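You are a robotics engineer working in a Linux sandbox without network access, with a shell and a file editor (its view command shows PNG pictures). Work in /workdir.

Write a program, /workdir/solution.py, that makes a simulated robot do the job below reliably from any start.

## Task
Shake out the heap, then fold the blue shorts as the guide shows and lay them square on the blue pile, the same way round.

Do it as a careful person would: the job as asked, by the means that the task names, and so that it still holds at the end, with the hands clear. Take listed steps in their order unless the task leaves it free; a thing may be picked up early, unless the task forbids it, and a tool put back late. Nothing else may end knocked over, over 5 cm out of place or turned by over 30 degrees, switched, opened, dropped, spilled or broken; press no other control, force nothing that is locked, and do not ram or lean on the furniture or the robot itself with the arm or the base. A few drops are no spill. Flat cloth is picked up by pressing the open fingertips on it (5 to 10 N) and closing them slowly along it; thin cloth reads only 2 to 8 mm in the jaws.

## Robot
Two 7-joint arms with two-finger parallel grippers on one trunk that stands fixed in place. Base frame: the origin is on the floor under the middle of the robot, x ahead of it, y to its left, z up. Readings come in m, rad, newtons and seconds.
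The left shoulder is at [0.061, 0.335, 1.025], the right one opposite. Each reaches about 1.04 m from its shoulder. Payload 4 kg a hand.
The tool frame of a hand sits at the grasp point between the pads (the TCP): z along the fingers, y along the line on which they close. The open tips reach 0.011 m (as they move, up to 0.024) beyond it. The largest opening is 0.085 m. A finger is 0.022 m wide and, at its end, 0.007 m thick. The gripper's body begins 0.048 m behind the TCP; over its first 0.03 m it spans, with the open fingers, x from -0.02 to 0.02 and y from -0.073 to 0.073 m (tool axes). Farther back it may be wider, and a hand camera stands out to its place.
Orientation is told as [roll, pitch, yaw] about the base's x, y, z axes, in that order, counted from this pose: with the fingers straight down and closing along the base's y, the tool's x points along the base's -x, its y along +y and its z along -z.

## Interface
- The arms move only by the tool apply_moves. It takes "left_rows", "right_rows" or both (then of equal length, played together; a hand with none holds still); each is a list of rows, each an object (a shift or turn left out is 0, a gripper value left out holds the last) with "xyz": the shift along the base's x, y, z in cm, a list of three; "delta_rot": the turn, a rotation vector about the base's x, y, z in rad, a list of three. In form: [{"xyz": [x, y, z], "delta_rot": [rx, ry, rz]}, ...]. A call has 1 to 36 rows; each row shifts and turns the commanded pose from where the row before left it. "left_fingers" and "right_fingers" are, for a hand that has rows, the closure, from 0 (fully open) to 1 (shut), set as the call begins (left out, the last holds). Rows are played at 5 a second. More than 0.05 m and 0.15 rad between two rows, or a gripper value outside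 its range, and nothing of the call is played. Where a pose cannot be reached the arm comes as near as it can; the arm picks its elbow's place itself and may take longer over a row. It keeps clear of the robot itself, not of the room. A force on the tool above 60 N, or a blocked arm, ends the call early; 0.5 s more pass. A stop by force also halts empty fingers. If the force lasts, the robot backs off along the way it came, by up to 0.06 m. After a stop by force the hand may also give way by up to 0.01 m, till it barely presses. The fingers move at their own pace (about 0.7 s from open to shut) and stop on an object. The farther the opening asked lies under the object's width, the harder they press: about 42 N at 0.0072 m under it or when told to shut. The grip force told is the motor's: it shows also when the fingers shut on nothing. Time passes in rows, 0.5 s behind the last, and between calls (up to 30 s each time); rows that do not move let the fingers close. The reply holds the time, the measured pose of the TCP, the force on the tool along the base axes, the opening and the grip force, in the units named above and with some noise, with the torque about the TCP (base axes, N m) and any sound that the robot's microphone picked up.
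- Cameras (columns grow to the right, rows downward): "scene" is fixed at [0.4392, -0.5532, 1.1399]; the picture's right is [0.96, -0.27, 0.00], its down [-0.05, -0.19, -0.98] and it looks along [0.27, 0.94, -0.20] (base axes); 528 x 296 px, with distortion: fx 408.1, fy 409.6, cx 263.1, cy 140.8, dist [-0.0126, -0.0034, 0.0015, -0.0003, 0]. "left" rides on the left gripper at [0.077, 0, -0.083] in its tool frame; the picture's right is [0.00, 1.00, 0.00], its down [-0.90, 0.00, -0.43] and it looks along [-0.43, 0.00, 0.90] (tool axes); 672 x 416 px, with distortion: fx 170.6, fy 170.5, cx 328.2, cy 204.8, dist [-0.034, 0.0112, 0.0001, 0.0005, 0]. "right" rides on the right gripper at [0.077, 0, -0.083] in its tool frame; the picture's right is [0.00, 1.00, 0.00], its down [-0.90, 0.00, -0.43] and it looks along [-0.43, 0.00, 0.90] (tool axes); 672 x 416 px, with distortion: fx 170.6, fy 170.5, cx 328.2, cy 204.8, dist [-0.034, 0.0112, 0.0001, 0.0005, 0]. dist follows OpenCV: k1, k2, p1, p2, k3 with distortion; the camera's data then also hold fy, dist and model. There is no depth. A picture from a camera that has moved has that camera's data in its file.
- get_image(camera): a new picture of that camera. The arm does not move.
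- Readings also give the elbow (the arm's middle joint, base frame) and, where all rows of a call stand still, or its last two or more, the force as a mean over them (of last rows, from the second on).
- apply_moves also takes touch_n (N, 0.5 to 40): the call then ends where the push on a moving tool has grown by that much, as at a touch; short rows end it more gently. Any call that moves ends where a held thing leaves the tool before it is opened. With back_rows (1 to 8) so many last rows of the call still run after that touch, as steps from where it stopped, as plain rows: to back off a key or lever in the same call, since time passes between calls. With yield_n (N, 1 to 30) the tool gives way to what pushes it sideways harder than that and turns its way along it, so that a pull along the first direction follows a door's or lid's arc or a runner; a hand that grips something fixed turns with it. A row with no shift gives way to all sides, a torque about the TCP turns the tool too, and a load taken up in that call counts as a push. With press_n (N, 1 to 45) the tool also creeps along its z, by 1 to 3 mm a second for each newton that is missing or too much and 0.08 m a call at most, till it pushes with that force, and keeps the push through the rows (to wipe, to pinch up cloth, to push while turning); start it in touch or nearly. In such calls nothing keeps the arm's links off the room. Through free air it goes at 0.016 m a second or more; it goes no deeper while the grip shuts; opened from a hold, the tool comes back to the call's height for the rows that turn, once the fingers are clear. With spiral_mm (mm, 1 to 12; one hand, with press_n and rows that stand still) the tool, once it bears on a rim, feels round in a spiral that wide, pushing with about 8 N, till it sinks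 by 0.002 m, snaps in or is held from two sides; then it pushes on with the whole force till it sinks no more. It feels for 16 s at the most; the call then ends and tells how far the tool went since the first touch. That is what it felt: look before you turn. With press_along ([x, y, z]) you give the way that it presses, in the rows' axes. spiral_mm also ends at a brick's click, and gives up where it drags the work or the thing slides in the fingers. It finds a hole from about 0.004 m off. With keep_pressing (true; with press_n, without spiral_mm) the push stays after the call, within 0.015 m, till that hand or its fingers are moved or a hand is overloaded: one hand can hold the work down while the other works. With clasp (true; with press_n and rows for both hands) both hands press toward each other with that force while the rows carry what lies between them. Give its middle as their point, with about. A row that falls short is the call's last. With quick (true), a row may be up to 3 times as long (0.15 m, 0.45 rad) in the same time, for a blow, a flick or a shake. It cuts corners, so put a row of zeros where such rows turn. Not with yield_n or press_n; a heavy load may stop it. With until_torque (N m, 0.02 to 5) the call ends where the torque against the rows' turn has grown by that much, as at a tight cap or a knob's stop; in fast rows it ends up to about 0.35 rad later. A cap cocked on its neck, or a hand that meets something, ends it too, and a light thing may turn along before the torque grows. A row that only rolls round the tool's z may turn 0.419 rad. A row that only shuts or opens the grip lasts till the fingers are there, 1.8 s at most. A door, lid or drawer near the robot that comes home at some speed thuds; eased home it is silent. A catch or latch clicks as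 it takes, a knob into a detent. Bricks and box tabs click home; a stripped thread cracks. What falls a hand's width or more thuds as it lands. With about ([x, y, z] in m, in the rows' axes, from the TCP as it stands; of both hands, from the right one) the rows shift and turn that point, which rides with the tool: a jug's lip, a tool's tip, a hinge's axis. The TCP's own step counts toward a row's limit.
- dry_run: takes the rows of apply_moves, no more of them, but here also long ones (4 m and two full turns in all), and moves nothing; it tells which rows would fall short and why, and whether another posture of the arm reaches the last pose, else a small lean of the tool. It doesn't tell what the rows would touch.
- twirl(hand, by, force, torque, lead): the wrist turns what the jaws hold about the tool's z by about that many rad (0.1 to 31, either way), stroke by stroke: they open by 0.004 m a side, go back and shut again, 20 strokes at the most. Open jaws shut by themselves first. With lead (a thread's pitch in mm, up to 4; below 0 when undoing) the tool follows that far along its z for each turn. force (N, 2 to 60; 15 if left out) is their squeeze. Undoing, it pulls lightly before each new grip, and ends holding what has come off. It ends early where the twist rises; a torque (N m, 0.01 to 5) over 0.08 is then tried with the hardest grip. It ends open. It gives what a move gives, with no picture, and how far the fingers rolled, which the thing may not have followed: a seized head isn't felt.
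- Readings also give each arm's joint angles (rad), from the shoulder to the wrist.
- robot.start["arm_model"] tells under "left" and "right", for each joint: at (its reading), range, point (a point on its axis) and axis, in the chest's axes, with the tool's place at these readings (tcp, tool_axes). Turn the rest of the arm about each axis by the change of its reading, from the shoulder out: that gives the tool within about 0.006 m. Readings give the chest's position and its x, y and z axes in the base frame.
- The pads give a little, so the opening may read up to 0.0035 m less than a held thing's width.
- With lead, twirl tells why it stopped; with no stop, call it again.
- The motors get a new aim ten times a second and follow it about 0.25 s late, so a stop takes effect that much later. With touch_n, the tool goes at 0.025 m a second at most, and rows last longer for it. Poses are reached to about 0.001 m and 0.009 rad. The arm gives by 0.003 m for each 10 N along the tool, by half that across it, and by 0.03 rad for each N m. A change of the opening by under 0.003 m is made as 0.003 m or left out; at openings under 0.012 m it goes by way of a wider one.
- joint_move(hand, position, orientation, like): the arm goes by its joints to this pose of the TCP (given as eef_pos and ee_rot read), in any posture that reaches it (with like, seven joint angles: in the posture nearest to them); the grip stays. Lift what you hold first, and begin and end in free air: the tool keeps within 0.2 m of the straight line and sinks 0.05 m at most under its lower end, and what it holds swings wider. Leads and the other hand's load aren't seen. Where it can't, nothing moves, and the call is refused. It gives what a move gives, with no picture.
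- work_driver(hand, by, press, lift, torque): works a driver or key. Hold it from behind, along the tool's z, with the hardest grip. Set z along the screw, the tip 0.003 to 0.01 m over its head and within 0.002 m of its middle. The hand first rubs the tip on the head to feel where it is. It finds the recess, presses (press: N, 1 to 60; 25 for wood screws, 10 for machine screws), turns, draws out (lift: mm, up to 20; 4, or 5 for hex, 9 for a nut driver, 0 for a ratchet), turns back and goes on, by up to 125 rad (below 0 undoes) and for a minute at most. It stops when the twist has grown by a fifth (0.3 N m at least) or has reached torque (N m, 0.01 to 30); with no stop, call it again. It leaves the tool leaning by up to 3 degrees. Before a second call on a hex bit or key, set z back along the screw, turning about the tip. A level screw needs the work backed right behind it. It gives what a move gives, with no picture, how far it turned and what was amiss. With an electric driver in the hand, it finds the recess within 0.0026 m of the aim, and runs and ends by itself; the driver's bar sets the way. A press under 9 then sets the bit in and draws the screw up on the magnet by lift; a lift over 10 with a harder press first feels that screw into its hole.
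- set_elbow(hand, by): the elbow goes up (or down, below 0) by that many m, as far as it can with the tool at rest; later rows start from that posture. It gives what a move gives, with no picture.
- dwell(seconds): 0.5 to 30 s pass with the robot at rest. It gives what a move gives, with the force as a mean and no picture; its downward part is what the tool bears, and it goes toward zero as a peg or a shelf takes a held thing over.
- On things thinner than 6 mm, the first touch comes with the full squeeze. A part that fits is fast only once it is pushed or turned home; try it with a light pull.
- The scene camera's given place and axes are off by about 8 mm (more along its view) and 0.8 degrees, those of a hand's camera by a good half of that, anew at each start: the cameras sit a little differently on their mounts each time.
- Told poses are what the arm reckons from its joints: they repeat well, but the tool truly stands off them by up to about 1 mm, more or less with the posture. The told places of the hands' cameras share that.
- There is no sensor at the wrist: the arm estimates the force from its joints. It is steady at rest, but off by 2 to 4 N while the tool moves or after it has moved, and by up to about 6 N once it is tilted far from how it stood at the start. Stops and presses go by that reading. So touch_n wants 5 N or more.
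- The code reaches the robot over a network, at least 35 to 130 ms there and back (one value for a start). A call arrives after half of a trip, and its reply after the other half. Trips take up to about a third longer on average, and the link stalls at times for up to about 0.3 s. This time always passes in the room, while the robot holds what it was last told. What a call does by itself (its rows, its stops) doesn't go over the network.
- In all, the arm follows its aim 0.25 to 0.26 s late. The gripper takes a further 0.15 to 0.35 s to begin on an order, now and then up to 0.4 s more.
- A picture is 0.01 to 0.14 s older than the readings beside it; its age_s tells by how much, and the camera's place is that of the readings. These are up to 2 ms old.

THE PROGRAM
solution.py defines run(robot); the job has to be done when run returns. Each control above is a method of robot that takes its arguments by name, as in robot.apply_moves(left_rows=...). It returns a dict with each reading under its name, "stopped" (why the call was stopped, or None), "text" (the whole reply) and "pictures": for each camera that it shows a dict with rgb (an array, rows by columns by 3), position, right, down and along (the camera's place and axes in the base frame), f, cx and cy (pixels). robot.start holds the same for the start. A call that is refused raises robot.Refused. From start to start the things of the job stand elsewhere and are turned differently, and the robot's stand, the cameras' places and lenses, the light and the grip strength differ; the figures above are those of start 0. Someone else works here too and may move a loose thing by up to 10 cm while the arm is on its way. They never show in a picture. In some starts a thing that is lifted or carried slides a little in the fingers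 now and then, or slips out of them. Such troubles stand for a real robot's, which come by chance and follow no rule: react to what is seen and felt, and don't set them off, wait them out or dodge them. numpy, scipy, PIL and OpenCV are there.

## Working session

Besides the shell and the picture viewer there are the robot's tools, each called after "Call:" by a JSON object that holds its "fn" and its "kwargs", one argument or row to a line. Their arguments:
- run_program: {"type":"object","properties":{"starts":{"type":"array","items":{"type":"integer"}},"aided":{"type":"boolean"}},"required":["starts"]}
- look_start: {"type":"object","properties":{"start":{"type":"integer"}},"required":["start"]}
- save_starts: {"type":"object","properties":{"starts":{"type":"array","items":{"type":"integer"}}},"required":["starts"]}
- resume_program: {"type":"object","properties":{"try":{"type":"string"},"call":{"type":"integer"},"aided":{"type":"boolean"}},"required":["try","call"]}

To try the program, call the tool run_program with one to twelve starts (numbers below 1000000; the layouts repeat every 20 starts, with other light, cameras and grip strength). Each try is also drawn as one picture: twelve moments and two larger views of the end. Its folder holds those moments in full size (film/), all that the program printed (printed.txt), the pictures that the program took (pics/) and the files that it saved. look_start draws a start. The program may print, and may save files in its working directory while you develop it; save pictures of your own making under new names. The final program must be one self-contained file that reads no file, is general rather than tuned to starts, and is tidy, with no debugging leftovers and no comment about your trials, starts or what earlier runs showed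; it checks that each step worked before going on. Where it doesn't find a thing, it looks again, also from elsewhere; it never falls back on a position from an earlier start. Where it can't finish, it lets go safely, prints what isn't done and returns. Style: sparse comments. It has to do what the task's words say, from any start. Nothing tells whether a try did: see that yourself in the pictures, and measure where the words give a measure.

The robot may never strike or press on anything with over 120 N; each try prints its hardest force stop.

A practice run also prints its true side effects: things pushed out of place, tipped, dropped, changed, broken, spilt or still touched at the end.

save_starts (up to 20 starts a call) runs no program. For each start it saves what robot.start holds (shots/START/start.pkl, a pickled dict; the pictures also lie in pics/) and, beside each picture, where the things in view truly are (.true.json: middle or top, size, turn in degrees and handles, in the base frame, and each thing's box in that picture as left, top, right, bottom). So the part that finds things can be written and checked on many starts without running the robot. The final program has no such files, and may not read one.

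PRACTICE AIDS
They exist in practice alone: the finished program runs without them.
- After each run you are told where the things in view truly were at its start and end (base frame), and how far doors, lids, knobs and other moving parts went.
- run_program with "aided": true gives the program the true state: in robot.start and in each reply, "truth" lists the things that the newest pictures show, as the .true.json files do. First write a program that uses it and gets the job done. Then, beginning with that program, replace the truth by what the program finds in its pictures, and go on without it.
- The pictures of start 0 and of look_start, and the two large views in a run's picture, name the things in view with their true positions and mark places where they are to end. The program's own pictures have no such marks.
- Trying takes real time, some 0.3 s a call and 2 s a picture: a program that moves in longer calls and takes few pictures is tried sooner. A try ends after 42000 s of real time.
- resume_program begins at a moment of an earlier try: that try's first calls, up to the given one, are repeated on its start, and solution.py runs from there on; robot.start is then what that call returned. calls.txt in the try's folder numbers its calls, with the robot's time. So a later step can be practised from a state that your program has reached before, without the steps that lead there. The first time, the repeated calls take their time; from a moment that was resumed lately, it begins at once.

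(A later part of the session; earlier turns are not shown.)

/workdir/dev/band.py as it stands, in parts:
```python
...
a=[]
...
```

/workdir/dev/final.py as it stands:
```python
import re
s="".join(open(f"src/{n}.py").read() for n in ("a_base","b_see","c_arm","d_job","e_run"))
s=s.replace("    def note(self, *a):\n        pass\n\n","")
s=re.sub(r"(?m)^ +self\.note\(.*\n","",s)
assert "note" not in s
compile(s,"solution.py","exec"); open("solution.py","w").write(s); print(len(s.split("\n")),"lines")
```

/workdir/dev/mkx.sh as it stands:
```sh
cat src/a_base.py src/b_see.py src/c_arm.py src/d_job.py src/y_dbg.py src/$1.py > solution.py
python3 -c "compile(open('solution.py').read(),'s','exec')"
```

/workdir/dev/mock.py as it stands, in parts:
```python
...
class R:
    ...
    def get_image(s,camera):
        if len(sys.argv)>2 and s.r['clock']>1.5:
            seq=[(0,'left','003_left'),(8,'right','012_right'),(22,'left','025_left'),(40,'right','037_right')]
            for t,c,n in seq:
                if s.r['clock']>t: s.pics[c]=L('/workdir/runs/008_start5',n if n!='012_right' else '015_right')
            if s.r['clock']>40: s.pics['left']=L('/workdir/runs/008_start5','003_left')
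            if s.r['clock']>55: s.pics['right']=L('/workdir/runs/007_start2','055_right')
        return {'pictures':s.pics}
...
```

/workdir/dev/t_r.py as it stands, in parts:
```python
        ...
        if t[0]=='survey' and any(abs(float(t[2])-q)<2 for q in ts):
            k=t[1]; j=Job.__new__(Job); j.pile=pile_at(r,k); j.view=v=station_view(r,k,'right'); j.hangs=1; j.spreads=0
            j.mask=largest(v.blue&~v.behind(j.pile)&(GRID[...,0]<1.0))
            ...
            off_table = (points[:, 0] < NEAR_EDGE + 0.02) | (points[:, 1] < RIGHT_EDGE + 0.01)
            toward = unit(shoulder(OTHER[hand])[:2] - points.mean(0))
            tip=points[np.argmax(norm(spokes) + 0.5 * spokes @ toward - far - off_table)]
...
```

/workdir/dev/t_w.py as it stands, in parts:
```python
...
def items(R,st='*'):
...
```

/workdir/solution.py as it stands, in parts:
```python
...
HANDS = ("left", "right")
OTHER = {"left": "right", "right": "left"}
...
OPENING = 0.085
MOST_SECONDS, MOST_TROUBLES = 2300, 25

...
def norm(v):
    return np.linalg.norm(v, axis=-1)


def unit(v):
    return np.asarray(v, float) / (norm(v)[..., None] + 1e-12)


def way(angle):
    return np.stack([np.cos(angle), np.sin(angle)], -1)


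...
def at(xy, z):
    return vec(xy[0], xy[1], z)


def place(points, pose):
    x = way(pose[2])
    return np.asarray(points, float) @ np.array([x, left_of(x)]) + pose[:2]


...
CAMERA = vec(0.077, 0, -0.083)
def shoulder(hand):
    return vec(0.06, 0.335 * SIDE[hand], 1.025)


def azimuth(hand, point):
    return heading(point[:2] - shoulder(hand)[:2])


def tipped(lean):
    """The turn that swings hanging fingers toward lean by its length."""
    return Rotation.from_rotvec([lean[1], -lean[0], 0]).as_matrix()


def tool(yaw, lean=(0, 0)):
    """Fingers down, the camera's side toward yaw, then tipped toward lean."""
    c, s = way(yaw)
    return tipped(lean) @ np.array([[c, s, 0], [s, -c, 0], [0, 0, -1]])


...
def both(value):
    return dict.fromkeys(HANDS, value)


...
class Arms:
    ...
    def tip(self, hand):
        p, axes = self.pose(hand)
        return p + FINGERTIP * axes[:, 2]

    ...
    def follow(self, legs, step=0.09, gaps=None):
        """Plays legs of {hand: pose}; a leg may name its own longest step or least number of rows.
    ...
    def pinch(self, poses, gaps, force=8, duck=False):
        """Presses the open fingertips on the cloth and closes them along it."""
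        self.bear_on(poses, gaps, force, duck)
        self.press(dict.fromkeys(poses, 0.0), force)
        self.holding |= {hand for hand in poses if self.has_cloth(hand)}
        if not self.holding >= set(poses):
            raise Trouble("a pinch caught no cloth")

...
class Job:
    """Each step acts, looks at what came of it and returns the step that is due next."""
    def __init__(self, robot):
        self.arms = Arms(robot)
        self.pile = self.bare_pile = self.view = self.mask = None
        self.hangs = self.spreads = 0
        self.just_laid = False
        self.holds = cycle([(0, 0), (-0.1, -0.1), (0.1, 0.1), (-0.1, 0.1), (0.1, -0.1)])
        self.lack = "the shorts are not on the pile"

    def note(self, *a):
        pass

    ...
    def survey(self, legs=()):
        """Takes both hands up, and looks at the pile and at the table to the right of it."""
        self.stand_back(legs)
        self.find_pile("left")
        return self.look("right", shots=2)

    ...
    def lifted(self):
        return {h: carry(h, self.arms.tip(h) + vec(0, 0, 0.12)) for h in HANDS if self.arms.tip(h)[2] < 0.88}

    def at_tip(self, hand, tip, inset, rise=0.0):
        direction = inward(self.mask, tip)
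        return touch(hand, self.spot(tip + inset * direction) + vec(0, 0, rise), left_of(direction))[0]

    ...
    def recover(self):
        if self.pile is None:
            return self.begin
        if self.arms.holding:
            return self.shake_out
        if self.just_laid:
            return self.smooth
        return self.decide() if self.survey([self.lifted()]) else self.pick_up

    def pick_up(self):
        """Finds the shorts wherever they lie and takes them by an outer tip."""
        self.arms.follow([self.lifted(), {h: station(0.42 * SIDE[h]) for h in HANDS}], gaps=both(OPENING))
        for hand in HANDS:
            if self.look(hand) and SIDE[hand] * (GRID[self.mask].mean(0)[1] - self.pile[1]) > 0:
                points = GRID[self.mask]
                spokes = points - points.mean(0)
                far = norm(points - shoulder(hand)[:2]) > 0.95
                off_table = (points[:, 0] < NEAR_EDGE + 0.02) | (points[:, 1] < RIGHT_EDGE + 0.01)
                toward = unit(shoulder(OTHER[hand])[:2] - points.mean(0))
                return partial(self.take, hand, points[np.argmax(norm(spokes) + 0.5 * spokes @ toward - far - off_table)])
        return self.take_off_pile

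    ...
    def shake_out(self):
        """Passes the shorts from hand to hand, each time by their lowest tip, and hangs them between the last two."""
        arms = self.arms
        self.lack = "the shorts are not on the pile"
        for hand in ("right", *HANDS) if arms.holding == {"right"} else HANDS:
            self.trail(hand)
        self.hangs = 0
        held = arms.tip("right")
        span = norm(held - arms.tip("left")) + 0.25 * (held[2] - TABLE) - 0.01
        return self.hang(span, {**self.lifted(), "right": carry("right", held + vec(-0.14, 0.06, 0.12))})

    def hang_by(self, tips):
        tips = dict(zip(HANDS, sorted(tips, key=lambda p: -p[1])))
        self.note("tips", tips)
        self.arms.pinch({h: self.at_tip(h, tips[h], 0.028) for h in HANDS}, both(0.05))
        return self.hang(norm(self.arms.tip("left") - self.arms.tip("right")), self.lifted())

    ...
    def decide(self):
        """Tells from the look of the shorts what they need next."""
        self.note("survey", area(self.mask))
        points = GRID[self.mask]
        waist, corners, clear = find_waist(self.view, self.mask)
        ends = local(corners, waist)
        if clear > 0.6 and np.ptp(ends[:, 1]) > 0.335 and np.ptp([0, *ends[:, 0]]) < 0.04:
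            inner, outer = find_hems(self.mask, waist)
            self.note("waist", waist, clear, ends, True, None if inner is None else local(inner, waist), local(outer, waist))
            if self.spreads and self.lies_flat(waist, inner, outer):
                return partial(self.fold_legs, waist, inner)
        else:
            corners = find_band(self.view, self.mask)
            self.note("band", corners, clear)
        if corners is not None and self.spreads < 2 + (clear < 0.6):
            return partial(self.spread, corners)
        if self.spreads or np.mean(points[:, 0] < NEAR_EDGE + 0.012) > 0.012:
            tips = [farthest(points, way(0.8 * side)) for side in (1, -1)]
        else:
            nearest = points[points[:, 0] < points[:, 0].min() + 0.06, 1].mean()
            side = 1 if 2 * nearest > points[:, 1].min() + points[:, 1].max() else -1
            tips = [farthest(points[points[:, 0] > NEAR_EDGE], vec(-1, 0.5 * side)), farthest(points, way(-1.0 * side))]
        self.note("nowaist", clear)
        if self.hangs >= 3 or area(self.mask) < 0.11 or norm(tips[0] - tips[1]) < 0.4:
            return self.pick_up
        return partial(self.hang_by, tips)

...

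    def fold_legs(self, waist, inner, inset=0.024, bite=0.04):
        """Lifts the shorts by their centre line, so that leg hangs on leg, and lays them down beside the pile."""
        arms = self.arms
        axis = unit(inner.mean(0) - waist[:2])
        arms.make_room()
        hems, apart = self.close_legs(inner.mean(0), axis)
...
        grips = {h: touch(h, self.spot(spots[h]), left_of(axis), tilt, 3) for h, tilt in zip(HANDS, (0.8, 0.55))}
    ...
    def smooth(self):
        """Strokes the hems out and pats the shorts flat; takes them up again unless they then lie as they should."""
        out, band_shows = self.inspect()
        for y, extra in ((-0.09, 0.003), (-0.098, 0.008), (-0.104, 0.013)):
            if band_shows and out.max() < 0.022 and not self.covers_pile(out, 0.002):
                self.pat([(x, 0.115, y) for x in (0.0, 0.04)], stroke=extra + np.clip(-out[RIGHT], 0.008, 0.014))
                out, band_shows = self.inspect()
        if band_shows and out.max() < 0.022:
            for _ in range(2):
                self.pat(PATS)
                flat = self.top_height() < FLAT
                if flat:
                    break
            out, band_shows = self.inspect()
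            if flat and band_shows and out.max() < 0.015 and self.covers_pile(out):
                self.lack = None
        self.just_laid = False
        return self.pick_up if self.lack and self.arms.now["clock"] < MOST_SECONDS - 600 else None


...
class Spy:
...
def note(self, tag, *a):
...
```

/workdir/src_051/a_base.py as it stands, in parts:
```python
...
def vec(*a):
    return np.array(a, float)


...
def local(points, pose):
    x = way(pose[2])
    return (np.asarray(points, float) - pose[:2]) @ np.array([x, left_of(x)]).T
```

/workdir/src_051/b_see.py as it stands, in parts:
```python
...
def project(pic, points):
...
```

```bash
cd /workdir && python3 - <<'EOF'
def sub(f,a,b):
    s=open(f).read(); assert s.count(a)==1,(f,a,s.count(a)); open(f,'w').write(s.replace(a,b))
A,B,C,D=[f'src/{n}.py' for n in ('a_base','b_see','c_arm','d_job')]
sub(D,"inset=0.024, bite=0.04):","inset=0.026, bite=0.05):")
sub(A,"MOST_SECONDS, MOST_TROUBLES = 2300, 25","MOST_SECONDS, MOST_TROUBLES = 2900, 25")
sub(D,"MOST_SECONDS - 600","MOST_SECONDS - 700")
sub(C,'''def tipped(lean):''','''def by_hand(points):
    return dict(zip(HANDS, sorted(points, key=lambda p: -p[1])))


def within_reach(points):
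    return all(norm(p - shoulder(hand)[:2]) < 1.015 for hand, p in by_hand(points).items())


def tipped(lean):''')
sub(D,"        tips = dict(zip(HANDS, sorted(tips, key=lambda p: -p[1])))\n        self.note(\"tips\", tips)\n        self.arms.pinch({h: self.at_tip(h, tips[h], 0.028) for h in HANDS}, both(0.05))",
      "        self.note(\"tips\", by_hand(tips))\n        self.arms.pinch({h: self.at_tip(h, tip, 0.028) for h, tip in by_hand(tips).items()}, both(0.05))")
sub(D,"if corners is not None and self.spreads < 2 + (clear < 0.6):","if corners is not None and within_reach(corners) and self.spreads < 2 + (clear < 0.6):")
sub(D,"or norm(tips[0] - tips[1]) < 0.4:","or norm(tips[0] - tips[1]) < 0.4 or not within_reach(tips):")
sub(D,"self.hangs = self.spreads = 0\n","self.hangs = self.spreads = self.misses = 0\n")
sub(D,"        self.hangs = 0\n","        self.hangs = self.misses = 0\n")
sub(D,'''        return self.decide() if self.survey([self.lifted()]) else self.pick_up
''','''        self.misses += 1
        return self.decide() if self.survey([self.lifted()]) and self.misses < 3 else self.pick_up
''')
sub(D,"toward = unit(shoulder(OTHER[hand])[:2] - points.mean(0))","toward = -way(azimuth(OTHER[hand], points.mean(0)) + 1.3 * max(self.misses - 1, 0))")
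sub(D,"Finds the shorts wherever they lie and takes them by an outer tip.","Finds the shorts wherever they lie and takes them by an outer tip, after misses by another one.")
EOF
python3 dev/final.py; sed -i 's/j.spreads=0/j.spreads=0; j.misses=0/' dev/t_r.py; python3 dev/t_r.py | grep survey; diff <(cat runs/051_start64/solution.py) solution.py
```

```text
977 lines
63 ('survey', 81, 849, '0.121') pick_up 
73 ('survey', 47, 538, '0.084') pick_up 
73 ('survey', 50, 552, '0.084') pick_up 
73 ('survey', 53, 566, '0.084') pick_up 
73 ('survey', 56, 582, '0.084') pick_up 
76 ('survey', 9, 78, '0.033') pick_up 
19c19
< MOST_SECONDS, MOST_TROUBLES = 2300, 25
---
> MOST_SECONDS, MOST_TROUBLES = 2900, 25
351a352,359
> def by_hand(points):
>     return dict(zip(HANDS, sorted(points, key=lambda p: -p[1])))
> 
> 
> def within_reach(points):
>     return all(norm(p - shoulder(hand)[:2]) < 1.015 for hand, p in by_hand(points).items())
> 
> 
571c579
<         self.hangs = self.spreads = 0
---
>         self.hangs = self.spreads = self.misses = 0
652c660,661
<         return self.decide() if self.survey([self.lifted()]) else self.pick_up
---
>         self.misses += 1
>         return self.decide() if self.survey([self.lifted()]) and self.misses < 3 else self.pick_up
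655c664
<         """Finds the shorts wherever they lie and takes them by an outer tip."""
---
>         """Finds the shorts wherever they lie and takes them by an outer tip, after misses by another one."""
663c672
<                 toward = unit(shoulder(OTHER[hand])[:2] - points.mean(0))
---
>                 toward = -way(azimuth(OTHER[hand], points.mean(0)) + 1.3 * max(self.misses - 1, 0))
712c721
<         self.hangs = 0
---
>         self.hangs = self.misses = 0
718,719c727
<         tips = dict(zip(HANDS, sorted(tips, key=lambda p: -p[1])))
<         self.arms.pinch({h: self.at_tip(h, tips[h], 0.028) for h in HANDS}, both(0.05))
---
>         self.arms.pinch({h: self.at_tip(h, tip, 0.028) for h, tip in by_hand(tips).items()}, both(0.05))
748c756
<         if corners is not None and self.spreads < 2 + (clear < 0.6):
---
>         if corners is not None and within_reach(corners) and self.spreads < 2 + (clear < 0.6):
756c764
<         if self.hangs >= 3 or area(self.mask) < 0.11 or norm(tips[0] - tips[1]) < 0.4:
---
>         if self.hangs >= 3 or area(self.mask) < 0.11 or norm(tips[0] - tips[1]) < 0.4 or not within_reach(tips):
805c813
<     def fold_legs(self, waist, inner):
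---
>     def fold_legs(self, waist, inner, inset=0.026, bite=0.05):
811,812c819,820
<         spots = {"left": waist[:2] + 0.024 * axis, "right": hems}
<         gaps = {"left": 0.04, "right": min(apart + 0.056, OPENING)}
---
>         spots = {"left": waist[:2] + inset * axis, "right": hems}
>         gaps = {"left": bite, "right": min(apart + 0.056, OPENING)}
841c849
<         held = vec(*place([0.024, gaps["left"] / 2 - 0.005], vec(*arms.tip("left")[:2], finish)), finish + np.pi)
---
>         held = vec(*place([inset, bite / 2 - 0.005], vec(*arms.tip("left")[:2], finish)), finish + np.pi)
954c962
<         return self.pick_up if self.lack and self.arms.now["clock"] < MOST_SECONDS - 600 else None
---
>         return self.pick_up if self.lack and self.arms.now["clock"] < MOST_SECONDS - 700 else None
```

Call:
{"fn": "run_program", "kwargs": {
  "starts": [101,103,105,106,108,110,111,113,114,115,118,119]
}}

```text
start 101: the program ran to its end; ended at 322 s after 130 calls; force stops 0; side effects: none; picture: runs/057_start101/film.png
truly, at the start (base frame, m): blue shorts middle [0.641, 0.435, 0.767], its own corners (two of the hem, then the upper outer ends) [[0.62, 0.484, 0.736], [0.604, 0.354, 0.736], [0.617, 0.365, 0.763], [0.591, 0.42, 0.737]], the middle of its top edge [0.672, 0.358, 0.803], 21% lying open; folded blue shorts middle [0.639, -0.03, 0.759], turned -91.0 degrees; folded blue shorts middle [0.628, -0.035, 0.743], turned -92.0 degrees
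truly, at the end (base frame, m): blue shorts middle [0.626, -0.006, 0.777], its own corners (two of the hem, then the upper outer ends) [[0.721, -0.141, 0.779], [0.664, -0.176, 0.769], [0.773, -0.061, 0.779], [0.756, -0.067, 0.77]], the middle of its top edge [0.771, 0.119, 0.768], 31% lying open; folded blue shorts middle [0.639, -0.028, 0.759], turned -90.0 degrees; folded blue shorts middle [0.628, -0.035, 0.743], turned -92.0 degrees
The shorts lie folded on their pile.

start 103: the program ran to its end; ended at 304 s after 123 calls; force stops 0; side effects: none; picture: runs/057_start103/film.png
truly, at the start (base frame, m): blue shorts middle [0.641, 0.435, 0.767], its own corners (two of the hem, then the upper outer ends) [[0.619, 0.484, 0.736], [0.604, 0.354, 0.736], [0.617, 0.365, 0.763], [0.591, 0.42, 0.737]], the middle of its top edge [0.672, 0.358, 0.803], 21% lying open; folded blue shorts middle [0.653, -0.045, 0.759], turned -97.0 degrees; folded blue shorts middle [0.642, -0.041, 0.743], turned -98.0 degrees
truly, at the end (base frame, m): blue shorts middle [0.648, -0.018, 0.776], its own corners (two of the hem, then the upper outer ends) [[0.706, -0.182, 0.786], [0.685, -0.194, 0.769], [0.784, -0.082, 0.787], [0.791, -0.07, 0.776]], the middle of its top edge [0.807, 0.099, 0.775], 31% lying open; folded blue shorts middle [0.653, -0.045, 0.759], turned -98.0 degrees; folded blue shorts middle [0.642, -0.041, 0.743], turned -99.0 degrees
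The shorts lie folded on their pile.

start 105: the program ran to its end; ended at 721 s after 294 calls; force stops 0; side effects: none; picture: runs/057_start105/film.png
truly, at the start (base frame, m): blue shorts middle [0.641, 0.435, 0.767], its own corners (two of the hem, then the upper outer ends) [[0.62, 0.484, 0.736], [0.604, 0.354, 0.736], [0.617, 0.365, 0.763], [0.591, 0.42, 0.737]], the middle of its top edge [0.672, 0.358, 0.803], 21% lying open; folded blue shorts middle [0.667, 0.055, 0.759], turned -82.0 degrees
truly, at the end (base frame, m): blue shorts middle [0.655, 0.071, 0.776], its own corners (two of the hem, then the upper outer ends) [[0.723, -0.058, 0.77], [0.755, -0.08, 0.768], [0.808, 0.055, 0.778], [0.809, 0.048, 0.781]], the middle of its top edge [0.781, 0.219, 0.785], 31% lying open; folded blue shorts middle [0.668, 0.055, 0.759], turned -82.0 degrees; folded blue shorts middle [0.659, 0.055, 0.743], turned -83.0 degrees
The shorts lie folded on their pile.

start 106: the program ran to its end; ended at 289 s after 122 calls; force stops 0; side effects: none; picture: runs/057_start106/film.png
truly, at the start (base frame, m): blue shorts middle [0.641, 0.435, 0.767], its own corners (two of the hem, then the upper outer ends) [[0.619, 0.484, 0.736], [0.604, 0.354, 0.736], [0.617, 0.365, 0.763], [0.591, 0.42, 0.737]], the middle of its top edge [0.672, 0.358, 0.803], 21% lying open; folded blue shorts middle [0.682, -0.023, 0.759], turned -81.0 degrees; folded blue shorts middle [0.673, -0.023, 0.743], turned -82.0 degrees
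truly, at the end (base frame, m): blue shorts middle [0.666, -0.007, 0.776], its own corners (two of the hem, then the upper outer ends) [[0.775, -0.135, 0.769], [0.748, -0.158, 0.768], [0.813, -0.044, 0.783], [0.817, -0.02, 0.771]], the middle of its top edge [0.791, 0.144, 0.774], 32% lying open; folded blue shorts middle [0.682, -0.023, 0.759], turned -81.0 degrees; folded blue shorts middle [0.674, -0.023, 0.743], turned -82.0 degrees
The shorts lie folded on their pile.

start 108: the program ran to its end; ended at 924 s after 366 calls; force stops 0; side effects: none; picture: runs/057_start108/film.png
truly, at the start (base frame, m): blue shorts middle [0.641, 0.435, 0.767], its own corners (two of the hem, then the upper outer ends) [[0.62, 0.484, 0.736], [0.604, 0.354, 0.736], [0.617, 0.365, 0.763], [0.591, 0.42, 0.737]], the middle of its top edge [0.672, 0.358, 0.803], 21% lying open; folded blue shorts middle [0.67, 0.033, 0.759], turned -88.0 degrees; folded blue shorts middle [0.659, 0.028, 0.743], turned -89.0 degrees
truly, at the end (base frame, m): blue shorts middle [0.656, 0.054, 0.777], its own corners (two of the hem, then the upper outer ends) [[0.728, -0.089, 0.768], [0.72, -0.114, 0.781], [0.802, 0.039, 0.768], [0.788, 0.009, 0.779]], the middle of its top edge [0.788, 0.189, 0.789], 30% lying open; folded blue shorts middle [0.67, 0.033, 0.759], turned -88.0 degrees; folded blue shorts middle [0.66, 0.028, 0.743], turned -89.0 degrees
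Trying again: the cloth left the fingers
The shorts lie folded on their pile.

start 110: the program ran to its end; ended at 273 s after 108 calls; force stops 0; side effects: none; picture: runs/057_start110/film.png
truly, at the start (base frame, m): blue shorts middle [0.641, 0.435, 0.767], its own corners (two of the hem, then the upper outer ends) [[0.62, 0.484, 0.736], [0.604, 0.354, 0.736], [0.617, 0.365, 0.763], [0.591, 0.42, 0.737]], the middle of its top edge [0.672, 0.358, 0.803], 21% lying open; folded blue shorts middle [0.664, -0.012, 0.759], turned -76.0 degrees; folded blue shorts middle [0.653, -0.009, 0.743], turned -77.0 degrees
truly, at the end (base frame, m): blue shorts middle [0.646, 0.006, 0.776], its own corners (two of the hem, then the upper outer ends) [[0.762, -0.123, 0.774], [0.724, -0.152, 0.768], [0.802, -0.008, 0.786], [0.801, -0.002, 0.767]], the middle of its top edge [0.756, 0.171, 0.772], 32% lying open; folded blue shorts middle [0.664, -0.012, 0.759], turned -76.0 degrees; folded blue shorts middle [0.653, -0.009, 0.743], turned -77.0 degrees
The shorts lie folded on their pile.

start 111: the program ran to its end; ended at 335 s after 131 calls; force stops 0; side effects: none; picture: runs/057_start111/film.png
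truly, at the start (base frame, m): blue shorts middle [0.641, 0.435, 0.767], its own corners (two of the hem, then the upper outer ends) [[0.619, 0.484, 0.736], [0.604, 0.354, 0.736], [0.617, 0.365, 0.763], [0.591, 0.42, 0.737]], the middle of its top edge [0.672, 0.358, 0.803], 21% lying open; folded blue shorts middle [0.682, -0.007, 0.759], turned -93.0 degrees; folded blue shorts middle [0.67, -0.01, 0.743], turned -94.0 degrees
truly, at the end (base frame, m): blue shorts middle [0.667, 0.014, 0.776], its own corners (two of the hem, then the upper outer ends) [[0.727, -0.16, 0.779], [0.688, -0.154, 0.768], [0.812, -0.033, 0.793], [0.807, -0.026, 0.775]], the middle of its top edge [0.818, 0.15, 0.77], 31% lying open; folded blue shorts middle [0.682, -0.007, 0.759], turned -93.0 degrees; folded blue shorts middle [0.67, -0.01, 0.743], turned -94.0 degrees
The shorts lie folded on their pile.

start 113: the program ran to its end; ended at 256 s after 108 calls; force stops 0; side effects: none; picture: runs/057_start113/film.png
truly, at the start (base frame, m): blue shorts middle [0.641, 0.435, 0.767], its own corners (two of the hem, then the upper outer ends) [[0.619, 0.484, 0.736], [0.604, 0.354, 0.736], [0.617, 0.365, 0.763], [0.591, 0.42, 0.737]], the middle of its top edge [0.672, 0.358, 0.803], 21% lying open; folded blue shorts middle [0.663, -0.04, 0.759], turned -89.0 degrees; folded blue shorts middle [0.652, -0.045, 0.743], turned -90.0 degrees
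truly, at the end (base frame, m): blue shorts middle [0.652, -0.021, 0.776], its own corners (two of the hem, then the upper outer ends) [[0.73, -0.172, 0.777], [0.676, -0.189, 0.768], [0.813, -0.063, 0.777], [0.792, -0.083, 0.769]], the middle of its top edge [0.807, 0.101, 0.767], 32% lying open; folded blue shorts middle [0.663, -0.04, 0.759], turned -89.0 degrees; folded blue shorts middle [0.652, -0.045, 0.743], turned -91.0 degrees
The shorts lie folded on their pile.

start 114: the program ran to its end; ended at 261 s after 107 calls; force stops 0; side effects: none; picture: runs/057_start114/film.png
truly, at the start (base frame, m): blue shorts middle [0.641, 0.435, 0.767], its own corners (two of the hem, then the upper outer ends) [[0.619, 0.484, 0.736], [0.604, 0.354, 0.736], [0.617, 0.365, 0.763], [0.591, 0.42, 0.737]], the middle of its top edge [0.672, 0.358, 0.803], 21% lying open; folded blue shorts middle [0.658, 0.056, 0.759], turned -88.0 degrees; folded blue shorts middle [0.647, 0.051, 0.743], turned -89.0 degrees
truly, at the end (base frame, m): blue shorts middle [0.646, 0.08, 0.776], its own corners (two of the hem, then the upper outer ends) [[0.733, -0.064, 0.78], [0.689, -0.093, 0.771], [0.797, 0.042, 0.784], [0.792, 0.041, 0.774]], the middle of its top edge [0.789, 0.214, 0.768], 32% lying open; folded blue shorts middle [0.658, 0.055, 0.759], turned -88.0 degrees; folded blue shorts middle [0.647, 0.051, 0.743], turned -89.0 degrees
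The shorts lie folded on their pile.

start 115: the program ran to its end; ended at 314 s after 119 calls; force stops 0; side effects: none; picture: runs/057_start115/film.png
truly, at the start (base frame, m): blue shorts middle [0.641, 0.435, 0.767], its own corners (two of the hem, then the upper outer ends) [[0.62, 0.484, 0.736], [0.604, 0.354, 0.736], [0.617, 0.365, 0.763], [0.591, 0.42, 0.737]], the middle of its top edge [0.672, 0.358, 0.803], 21% lying open; folded blue shorts middle [0.668, 0.036, 0.759], turned -84.0 degrees; folded blue shorts middle [0.658, 0.034, 0.743], turned -85.0 degrees
truly, at the end (base frame, m): blue shorts middle [0.652, 0.051, 0.776], its own corners (two of the hem, then the upper outer ends) [[0.741, -0.099, 0.78], [0.716, -0.109, 0.769], [0.802, 0.036, 0.789], [0.803, 0.025, 0.773]], the middle of its top edge [0.783, 0.2, 0.769], 32% lying open; folded blue shorts middle [0.668, 0.036, 0.759], turned -84.0 degrees; folded blue shorts middle [0.658, 0.034, 0.743], turned -85.0 degrees
The shorts lie folded on their pile.

start 118: the program ran to its end; ended at 277 s after 107 calls; force stops 0; side effects: none; picture: runs/057_start118/film.png
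truly, at the start (base frame, m): blue shorts middle [0.641, 0.435, 0.767], its own corners (two of the hem, then the upper outer ends) [[0.619, 0.484, 0.736], [0.604, 0.354, 0.736], [0.617, 0.365, 0.763], [0.591, 0.42, 0.737]], the middle of its top edge [0.672, 0.358, 0.803], 21% lying open; folded blue shorts middle [0.674, 0.011, 0.759], turned -88.0 degrees; folded blue shorts middle [0.664, 0.007, 0.743], turned -89.0 degrees
truly, at the end (base frame, m): blue shorts middle [0.66, 0.026, 0.776], its own corners (two of the hem, then the upper outer ends) [[0.736, -0.132, 0.781], [0.708, -0.143, 0.768], [0.811, -0.006, 0.788], [0.816, -0.014, 0.77]], the middle of its top edge [0.799, 0.177, 0.769], 31% lying open; folded blue shorts middle [0.675, 0.011, 0.759], turned -88.0 degrees; folded blue shorts middle [0.664, 0.007, 0.743], turned -89.0 degrees
The shorts lie folded on their pile.

start 119: the program ran to its end; ended at 295 s after 122 calls; force stops 0; side effects: none; picture: runs/057_start119/film.png
truly, at the start (base frame, m): blue shorts middle [0.641, 0.435, 0.767], its own corners (two of the hem, then the upper outer ends) [[0.619, 0.484, 0.736], [0.604, 0.354, 0.736], [0.617, 0.365, 0.763], [0.591, 0.42, 0.737]], the middle of its top edge [0.672, 0.358, 0.803], 21% lying open; folded blue shorts middle [0.659, 0.049, 0.759], turned -99.0 degrees; folded blue shorts middle [0.65, 0.054, 0.743], turned -100.0 degrees
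truly, at the end (base frame, m): blue shorts middle [0.648, 0.069, 0.776], its own corners (two of the hem, then the upper outer ends) [[0.698, -0.088, 0.771], [0.674, -0.09, 0.768], [0.778, -0.009, 0.786], [0.789, 0.004, 0.773]], the middle of its top edge [0.816, 0.177, 0.774], 31% lying open; folded blue shorts middle [0.659, 0.049, 0.759], turned -99.0 degrees; folded blue shorts middle [0.65, 0.054, 0.743], turned -100.0 degrees
The shorts lie folded on their pile.
```

```bash
cd /workdir; cp -r src src_057; python3 dev/relog.py 057; python3 dev/sv.py 057 -1; python3 -c "
import cv2; a=cv2.imread('v/b.png'); h=a.shape[0]//12
import numpy as np
cv2.imwrite('v/side057.png',np.vstack([a[i*h:i*h+125] for i in range(12)]))"; python3 dev/ev2.py 057 '*' final 4; python3 - <<'EOF'
import numpy as np
exec(open('src/a_base.py').read())
D={101:([[0.721,-0.141],[0.664,-0.176],[0.773,-0.061],[0.756,-0.067],[0.771,0.119]],[0.639,-0.028,-90]),
103:([[0.706,-0.182],[0.685,-0.194],[0.784,-0.082],[0.791,-0.07],[0.807,0.099]],[0.653,-0.045,-98]),
105:([[0.723,-0.058],[0.755,-0.08],[0.808,0.055],[0.809,0.048],[0.781,0.219]],[0.668,0.055,-82]),
106:([[0.775,-0.135],[0.748,-0.158],[0.813,-0.044],[0.817,-0.02],[0.791,0.144]],[0.682,-0.023,-81]),
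108:([[0.728,-0.089],[0.72,-0.114],[0.802,0.039],[0.788,0.009],[0.788,0.189]],[0.67,0.033,-88]),
110:([[0.762,-0.123],[0.724,-0.152],[0.802,-0.008],[0.801,-0.002],[0.756,0.171]],[0.664,-0.012,-76]),
111:([[0.727,-0.16],[0.688,-0.154],[0.812,-0.033],[0.807,-0.026],[0.818,0.15]],[0.682,-0.007,-93]),
113:([[0.73,-0.172],[0.676,-0.189],[0.813,-0.063],[0.792,-0.083],[0.807,0.101]],[0.663,-0.04,-89]),
114:([[0.733,-0.064],[0.689,-0.093],[0.797,0.042],[0.792,0.041],[0.789,0.214]],[0.658,0.055,-88]),
115:([[0.741,-0.099],[0.716,-0.109],[0.802,0.036],[0.803,0.025],[0.783,0.2]],[0.668,0.036,-84]),
118:([[0.736,-0.132],[0.708,-0.143],[0.811,-0.006],[0.816,-0.014],[0.799,0.177]],[0.675,0.011,-88]),
119:([[0.698,-0.088],[0.674,-0.09],[0.778,-0.009],[0.789,0.004],[0.816,0.177]],[0.659,0.049,-99])}
for s,(P,p) in D.items():
    q=local(P,vec(p[0],p[1],np.radians(p[2]+90)))*1000
    print(s,'true corners vs pile edge (mm): far %+d left %+d right %+d  width %d (pile 317)'%(q[:,0].max()-139,q[:,1].max()-158,-q[:,1].min()-158,np.ptp(q[:,1])))
EOF
```

```text
057_start101 t t @122(116) @152(148) @177(186) @198(195) c c @242(106) 
   FOLD2@243 bare-14 [-6,-8,0,1] z794/791 [-4,-4,-1,1]
057_start103 t t @118(146) @141(198) c c @188(107) 
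   FOLD2@188 bare-9 [8,18,-4,-7] [8,19,-4,-7] [9,18,-4,-7] [8,14,-3,-4] z797/794 [10,15,-3,-5]
057_start105 t t @111(135) @142(176) @164(211) c c @208(114) 
   FOLD2@208 bare-9 [15,-3,-3,11] z792/795 [16,-2,-2,13] t t t t @406(113) @433(166) t t t @537(151) @560(210) c c @606(109) 
   FOLD2@606 bare-9 [5,-2,3,-9] [4,-4,2,-8] [4,-4,2,-8] [6,-4,1,-5] z793/795 [5,-1,1,-4]
057_start106 t t @113(110) @140(161) @161(190) c c @209(109) 
   FOLD2@209 bare-11 [-2,-6,4,1] z797/793 [-3,-4,4,2]
057_start108 t t t t t t @176(139) @208(169) @233(199) c c @281(107) 
   FOLD2@281 bare-11 [9,17,-1,-11] [11,17,-1,-11] [11,17,-1,-11] [11,17,-3,-7] z801/797 z801/797 [13,17,-1,-7] t t @535(151) @560(195) @583(195) c c @632(116) t t t @735(139) @767(163) @794(194) c c @843(107) 
   FOLD2@843 bare-11 [1,9,1,-7] z798/795 [0,9,-1,-3]
057_start110 t t @110(154) @132(192) c c @177(109) 
   FOLD2@177 bare-13 [1,1,3,2] z789/795 [1,3,3,4]
057_start111 t t @116(149) @139(193) c c @186(110) 
   FOLD2@186 bare-14 [-1,3,-3,-11] [-1,3,-3,-11] [-1,3,-2,-3] z799/797 z798/797 [-2,3,-2,-5]
057_start113 t t @112(150) @137(197) c c @179(113) 
   FOLD2@179 bare-13 [7,-6,2,3] z792/793 [7,-4,2,5]
057_start114 t t @111(135) @136(211) c c @179(111) 
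   FOLD2@180 bare-11 [5,7,-1,-3] z800/794 [6,6,-1,-2]
057_start115 t t @122(144) @145(214) c c @187(113) 
   FOLD2@188 bare-12 [3,5,0,4] z800/800 z795/796 [2,7,-2,5]
057_start118 t t @125(161) @148(207) c c @194(112) 
   FOLD2@194 bare-13 [2,-4,0,9] z791/795 [2,-2,-1,9]
057_start119 t t @111(117) @143(170) @166(219) c c @213(111) 
   FOLD2@213 bare-11 [0,-4,-1,-7] z793/793 [-1,-4,-1,-6]
101 true corners vs pile edge (mm): far -5 left -11 right -10  width 295 (pile 317)
103 true corners vs pile edge (mm): far +1 left +6 right -14  width 307 (pile 317)
105 true corners vs pile edge (mm): far +0 left -11 right -12  width 292 (pile 317)
106 true corners vs pile edge (mm): far -5 left -10 right -14  width 291 (pile 317)
108 true corners vs pile edge (mm): far -6 left -6 right -9  width 300 (pile 317)
110 true corners vs pile edge (mm): far -3 left -2 right -7  width 305 (pile 317)
111 true corners vs pile edge (mm): far -7 left +5 right -7  width 314 (pile 317)
113 true corners vs pile edge (mm): far +10 left -19 right -8  width 287 (pile 317)
114 true corners vs pile edge (mm): far +0 left -3 right -9  width 303 (pile 317)
115 true corners vs pile edge (mm): far -5 left -6 right -8  width 300 (pile 317)
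118 true corners vs pile edge (mm): far +1 left +3 right -2  width 316 (pile 317)
119 true corners vs pile edge (mm): far -3 left -7 right -23  width 285 (pile 317)
```

View /workdir/v/b.png

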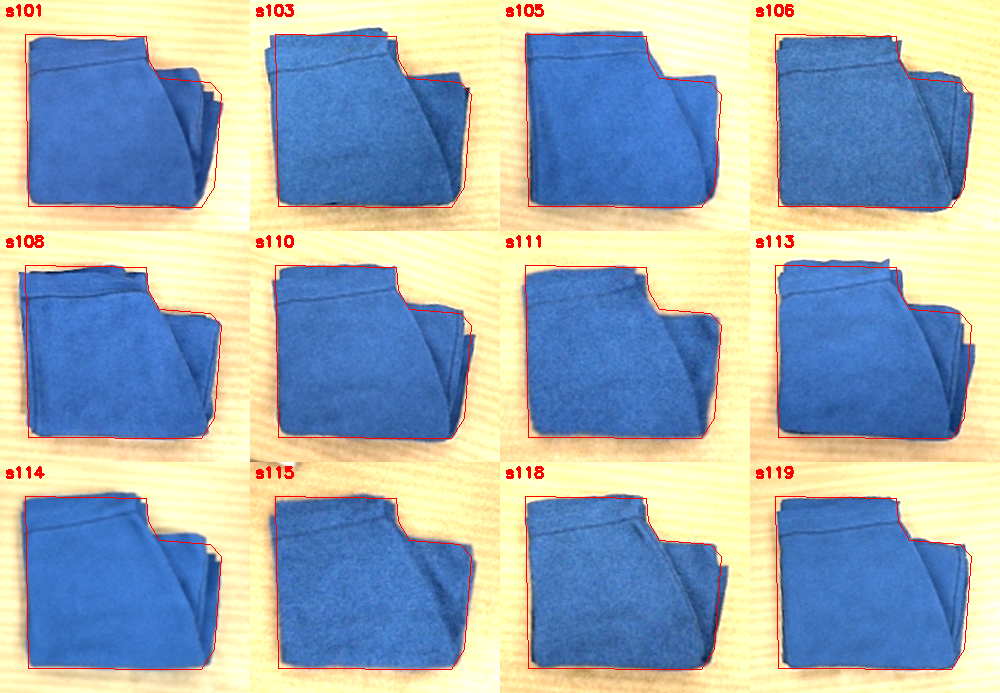

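View /workdir/v/side057.png

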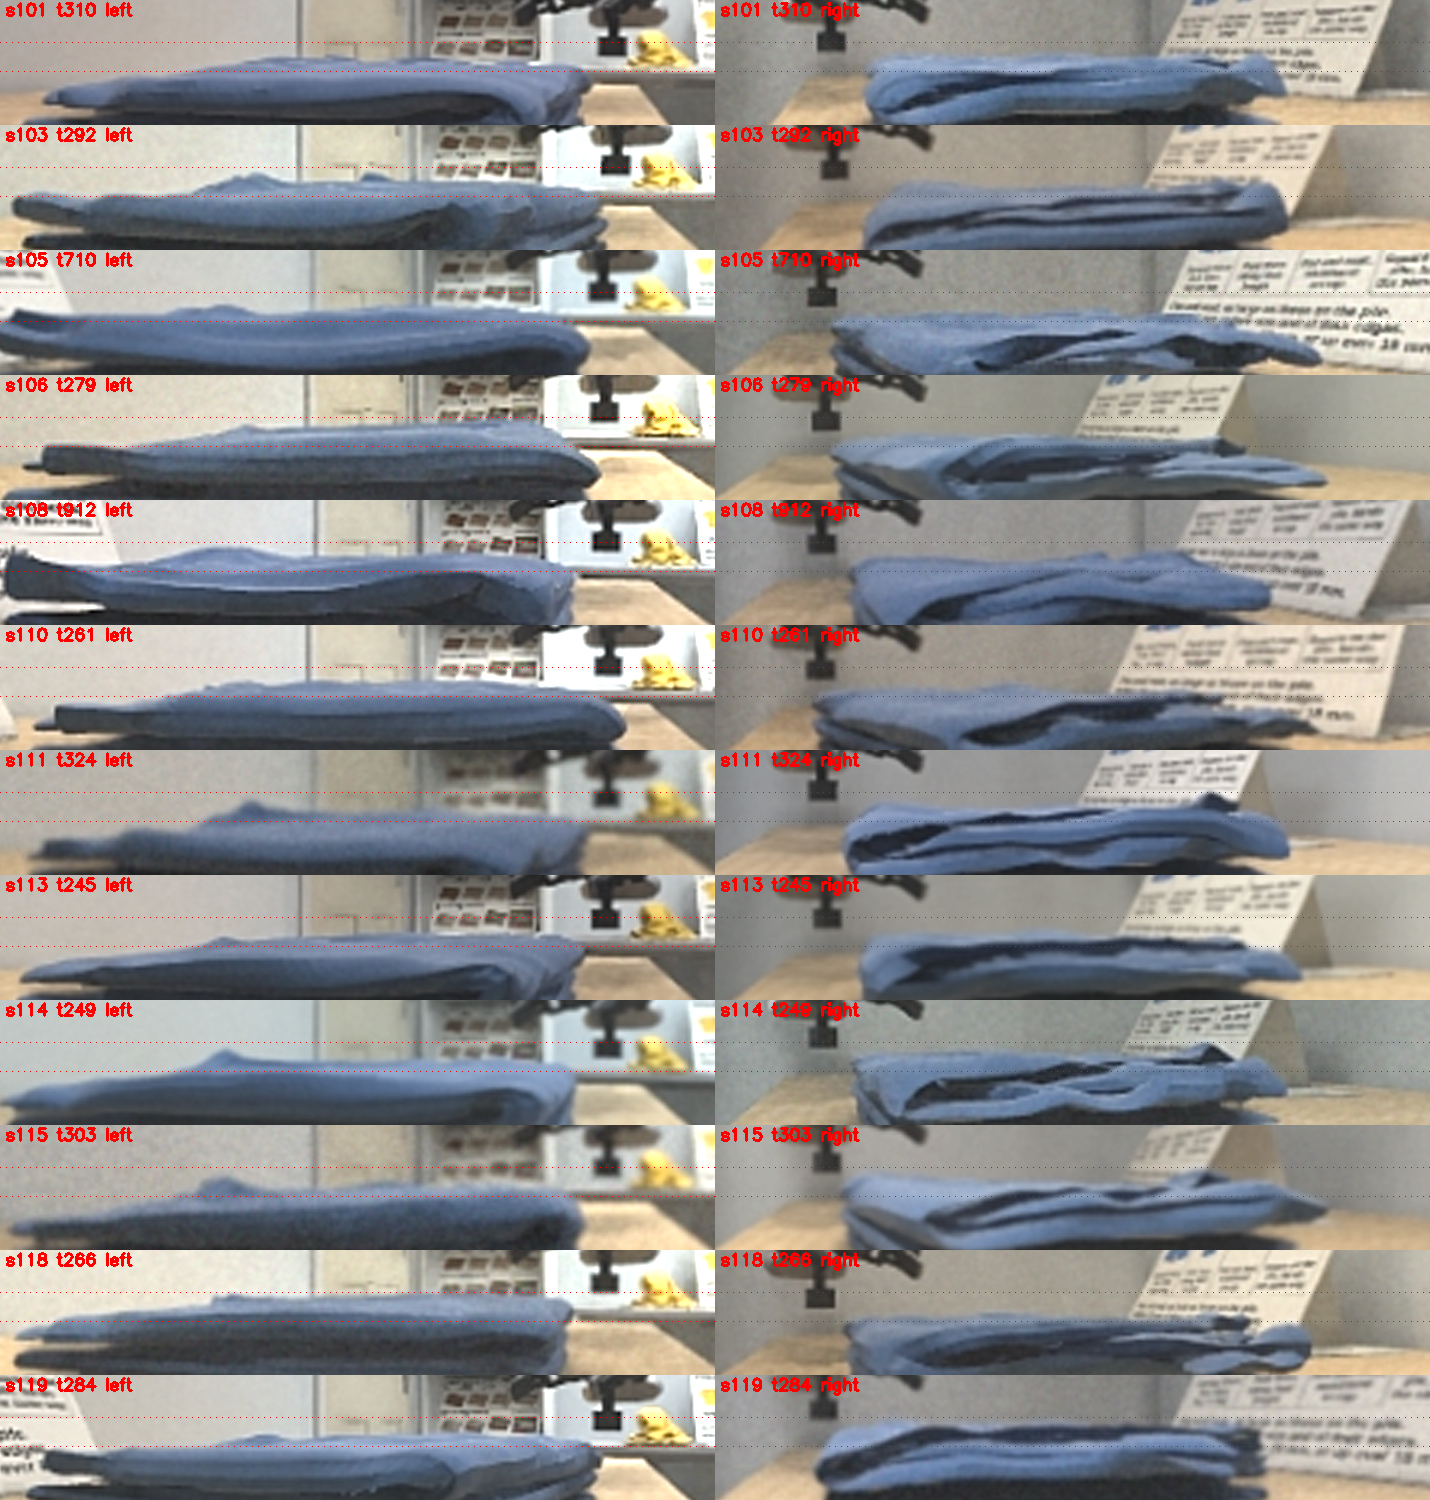

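```bash
cd /workdir && cp solution.py v/final_solution.py && cmp solution.py runs/057_start119/solution.py && cat > src/z_res.py <<'EOF'


def run(robot):
    spy = Spy(robot, 9000)
    arms = Job(spy).arms
    for c in ("scene", "right", "left"):
        spy.get_image(camera=c)
        P = [t for t in spy.truth if t["name"].startswith("folded") and t["centre"][2] > 0.75]
        if P:
            pile = vec(*P[0]["centre"][:2], np.radians(P[0]["yaw"] + 90))
    axes = tool(pile[2], 0.445 * way(pile[2]))
    res = {}
    for name, xy, k in (("left", (0, 0.155), 0), ("right", (0, -0.15), 2), ("far", (0.137, 0), 1), ("near", (-0.137, 0), 3)):
        arms.follow([{"left": (at(place(xy, pile), 0.98) - axes @ CAMERA, axes)}, {"rows": 3}])
        pic = spy.get_image(camera="left")["pictures"]["left"]
        for t in spy.truth:
            if "shorts" not in t["name"]:
                continue
            b = t["box"]
            b = b["left"] if isinstance(b, dict) else b
            u, v = (b[k], pic["cy"]) if k % 2 == 0 else (pic["cx"], b[k])
            ray = pic["along"] + (u - pic["cx"]) / pic["f"] * np.array(pic["right"]) + (v - pic["cy"]) / pic["f"] * np.array(pic["down"])
            p = pic["position"] + ray * (t["centre"][2] - pic["position"][2]) / ray[2]
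            res.setdefault(t["name"] + str(t["centre"][2]), {})[name] = round(1000 * local(p[:2], pile)[1 - k % 2])
    for n, r in res.items():
        print(n, r, len(r) == 4 and (r["left"] - r["right"], r["far"] - r["near"]))
    print("top", [t["top_z"] for t in spy.truth if t["name"] == "blue shorts"])
EOF
sh dev/mkx.sh z_res; for s in 119 113 106 111; do tail -1 runs/057_start$s/calls.txt; done
```

```text
122 295.4 s get_image
108 255.8 s get_image
122 289.4 s get_image
131 335.4 s get_image
```

Call:
{"fn": "resume_program", "kwargs": {
  "try": "057_start119",
  "call": 122,
  "aided": true
}}

```text
start 119: the program crashed; ended at 298 s after 5 calls; force stops 0; side effects: none; picture: runs/058_start119/film.png
truly, at the start (base frame, m): blue shorts middle [0.641, 0.435, 0.767], its own corners (two of the hem, then the upper outer ends) [[0.619, 0.484, 0.736], [0.604, 0.354, 0.736], [0.617, 0.365, 0.763], [0.591, 0.42, 0.737]], the middle of its top edge [0.672, 0.358, 0.803], 21% lying open; folded blue shorts middle [0.659, 0.049, 0.759], turned -99.0 degrees; folded blue shorts middle [0.65, 0.054, 0.743], turned -100.0 degrees
truly, at the end (base frame, m): blue shorts middle [0.648, 0.069, 0.776], its own corners (two of the hem, then the upper outer ends) [[0.698, -0.088, 0.771], [0.674, -0.09, 0.768], [0.778, -0.009, 0.786], [0.789, 0.004, 0.773]], the middle of its top edge [0.816, 0.177, 0.774], 31% lying open; folded blue shorts middle [0.659, 0.049, 0.759], turned -99.0 degrees; folded blue shorts middle [0.65, 0.054, 0.743], turned -100.0 degrees; shorts folding guide middle [1.066, 0.19, 0.868], turned -85.0 degrees
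Traceback (most recent call last):
  File "solution.py", line 1071, in run
    b = t["box"]
        ~^^^^^^^
KeyError: 'box'
```

```bash
cd /workdir && cat > src/z_res.py <<'EOF'


def run(robot):
    spy = Spy(robot, 9000)
    arms = Job(spy).arms
    for c in ("scene", "left"):
        spy.get_image(camera=c)
        P = [t for t in spy.truth if t["name"].startswith("folded") and t["centre"][2] > 0.75]
        if P:
            pile = vec(*P[0]["centre"][:2], np.radians(P[0]["yaw"] + 90))
    axes = tool(pile[2], 0.3 * way(pile[2]))
    ims = []
    for y in (0.158, -0.158):
        arms.follow([{"left": (at(place((-0.1, y), pile), 0.98) - axes @ CAMERA, axes)}, {"rows": 3}])
        pics = [spy.get_image(camera="left")["pictures"]["left"] for _ in range(3)]
        X, Y = np.meshgrid(0.16 - np.arange(460) * 0.0007, y + 0.06 - np.arange(240) * 0.0005, indexing="ij")
        u, v = project(pics[0], np.dstack([place(np.dstack([X, Y]), pile), np.full(X.shape, 0.772)]))
        im = cv2.remap(np.mean([p["rgb"] for p in pics], 0, dtype=np.float32)[..., ::-1].copy(), u, v, cv2.INTER_CUBIC)
        im = cv2.convertScaleAbs(im, alpha=1.9)
        for k in range(0, 240, 20):
            im[:: 4 if k == 120 else 12, k] = (0, 0, 255)
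        ims.append(im)
    cv2.imwrite("edges.png", np.hstack(ims))
    t = [t for t in spy.truth if t["name"] == "blue shorts"][0]
    print("top", t["top_z"], np.round(1000 * local(np.array(t["corners"])[:, :2], pile)).tolist())
EOF
sh dev/mkx.sh z_res
```

```text
(no output)
```

Call:
{"fn": "resume_program", "kwargs": {
  "try": "057_start119",
  "call": 122,
  "aided": true
}}

```text
start 119: the program ran to its end; ended at 300 s after 10 calls; force stops 0; side effects: none; picture: runs/059_start119/film.png
truly, at the start (base frame, m): blue shorts middle [0.641, 0.435, 0.767], its own corners (two of the hem, then the upper outer ends) [[0.619, 0.484, 0.736], [0.604, 0.354, 0.736], [0.617, 0.365, 0.763], [0.591, 0.42, 0.737]], the middle of its top edge [0.672, 0.358, 0.803], 21% lying open; folded blue shorts middle [0.659, 0.049, 0.759], turned -99.0 degrees; folded blue shorts middle [0.65, 0.054, 0.743], turned -100.0 degrees
truly, at the end (base frame, m): blue shorts middle [0.648, 0.069, 0.776], its own corners (two of the hem, then the upper outer ends) [[0.698, -0.088, 0.771], [0.674, -0.09, 0.768], [0.778, -0.009, 0.786], [0.789, 0.004, 0.773]], the middle of its top edge [0.816, 0.177, 0.774], 31% lying open; folded blue shorts middle [0.659, 0.049, 0.759], turned -99.0 degrees; folded blue shorts middle [0.65, 0.054, 0.743], turned -100.0 degrees
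top 0.792 [[-135.0, -126.0], [61.0, -142.0], [135.0, 151.0], [-135.0, 140.0]]
```

Call:
{"fn": "resume_program", "kwargs": {
  "try": "057_start113",
  "call": 108,
  "aided": true
}}

```text
start 113: the program ran to its end; ended at 261 s after 10 calls; force stops 0; side effects: none; picture: runs/060_start113/film.png
truly, at the start (base frame, m): blue shorts middle [0.641, 0.435, 0.767], its own corners (two of the hem, then the upper outer ends) [[0.619, 0.484, 0.736], [0.604, 0.354, 0.736], [0.617, 0.365, 0.763], [0.591, 0.42, 0.737]], the middle of its top edge [0.672, 0.358, 0.803], 21% lying open; folded blue shorts middle [0.663, -0.04, 0.759], turned -89.0 degrees; folded blue shorts middle [0.652, -0.045, 0.743], turned -90.0 degrees
truly, at the end (base frame, m): blue shorts middle [0.652, -0.021, 0.776], its own corners (two of the hem, then the upper outer ends) [[0.73, -0.172, 0.777], [0.676, -0.189, 0.768], [0.813, -0.063, 0.777], [0.792, -0.083, 0.769]], the middle of its top edge [0.807, 0.101, 0.767], 32% lying open; folded blue shorts middle [0.663, -0.04, 0.759], turned -89.0 degrees; folded blue shorts middle [0.652, -0.045, 0.743], turned -91.0 degrees
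top 0.792 [[-122.0, 151.0], [-139.0, -130.0], [63.0, -141.0], [146.0, 148.0]]
```

Call:
{"fn": "resume_program", "kwargs": {
  "try": "057_start106",
  "call": 122,
  "aided": true
}}

```text
start 106: the program ran to its end; ended at 295 s after 10 calls; force stops 0; side effects: none; picture: runs/061_start106/film.png
truly, at the start (base frame, m): blue shorts middle [0.641, 0.435, 0.767], its own corners (two of the hem, then the upper outer ends) [[0.619, 0.484, 0.736], [0.604, 0.354, 0.736], [0.617, 0.365, 0.763], [0.591, 0.42, 0.737]], the middle of its top edge [0.672, 0.358, 0.803], 21% lying open; folded blue shorts middle [0.682, -0.023, 0.759], turned -81.0 degrees; folded blue shorts middle [0.673, -0.023, 0.743], turned -82.0 degrees
truly, at the end (base frame, m): blue shorts middle [0.666, -0.007, 0.776], its own corners (two of the hem, then the upper outer ends) [[0.775, -0.135, 0.769], [0.748, -0.158, 0.768], [0.813, -0.044, 0.783], [0.817, -0.02, 0.771]], the middle of its top edge [0.791, 0.144, 0.774], 32% lying open; folded blue shorts middle [0.682, -0.023, 0.759], turned -81.0 degrees; folded blue shorts middle [0.674, -0.023, 0.743], turned -82.0 degrees
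top 0.795 [[-134.0, 147.0], [-127.0, -128.0], [70.0, -138.0], [134.0, 148.0]]
```

Call:
{"fn": "resume_program", "kwargs": {
  "try": "057_start111",
  "call": 131,
  "aided": true
}}

```text
start 111: the program ran to its end; ended at 341 s after 10 calls; force stops 0; side effects: none; picture: runs/062_start111/film.png
truly, at the start (base frame, m): blue shorts middle [0.641, 0.435, 0.767], its own corners (two of the hem, then the upper outer ends) [[0.619, 0.484, 0.736], [0.604, 0.354, 0.736], [0.617, 0.365, 0.763], [0.591, 0.42, 0.737]], the middle of its top edge [0.672, 0.358, 0.803], 21% lying open; folded blue shorts middle [0.682, -0.007, 0.759], turned -93.0 degrees; folded blue shorts middle [0.67, -0.01, 0.743], turned -94.0 degrees
truly, at the end (base frame, m): blue shorts middle [0.667, 0.014, 0.776], its own corners (two of the hem, then the upper outer ends) [[0.727, -0.16, 0.779], [0.688, -0.154, 0.768], [0.812, -0.033, 0.793], [0.807, -0.026, 0.775]], the middle of its top edge [0.818, 0.15, 0.77], 31% lying open; folded blue shorts middle [0.682, -0.007, 0.759], turned -93.0 degrees; folded blue shorts middle [0.67, -0.01, 0.743], turned -94.0 degrees
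top 0.802 [[-136.0, -134.0], [50.0, -156.0], [128.0, 164.0], [-133.0, 143.0]]
```

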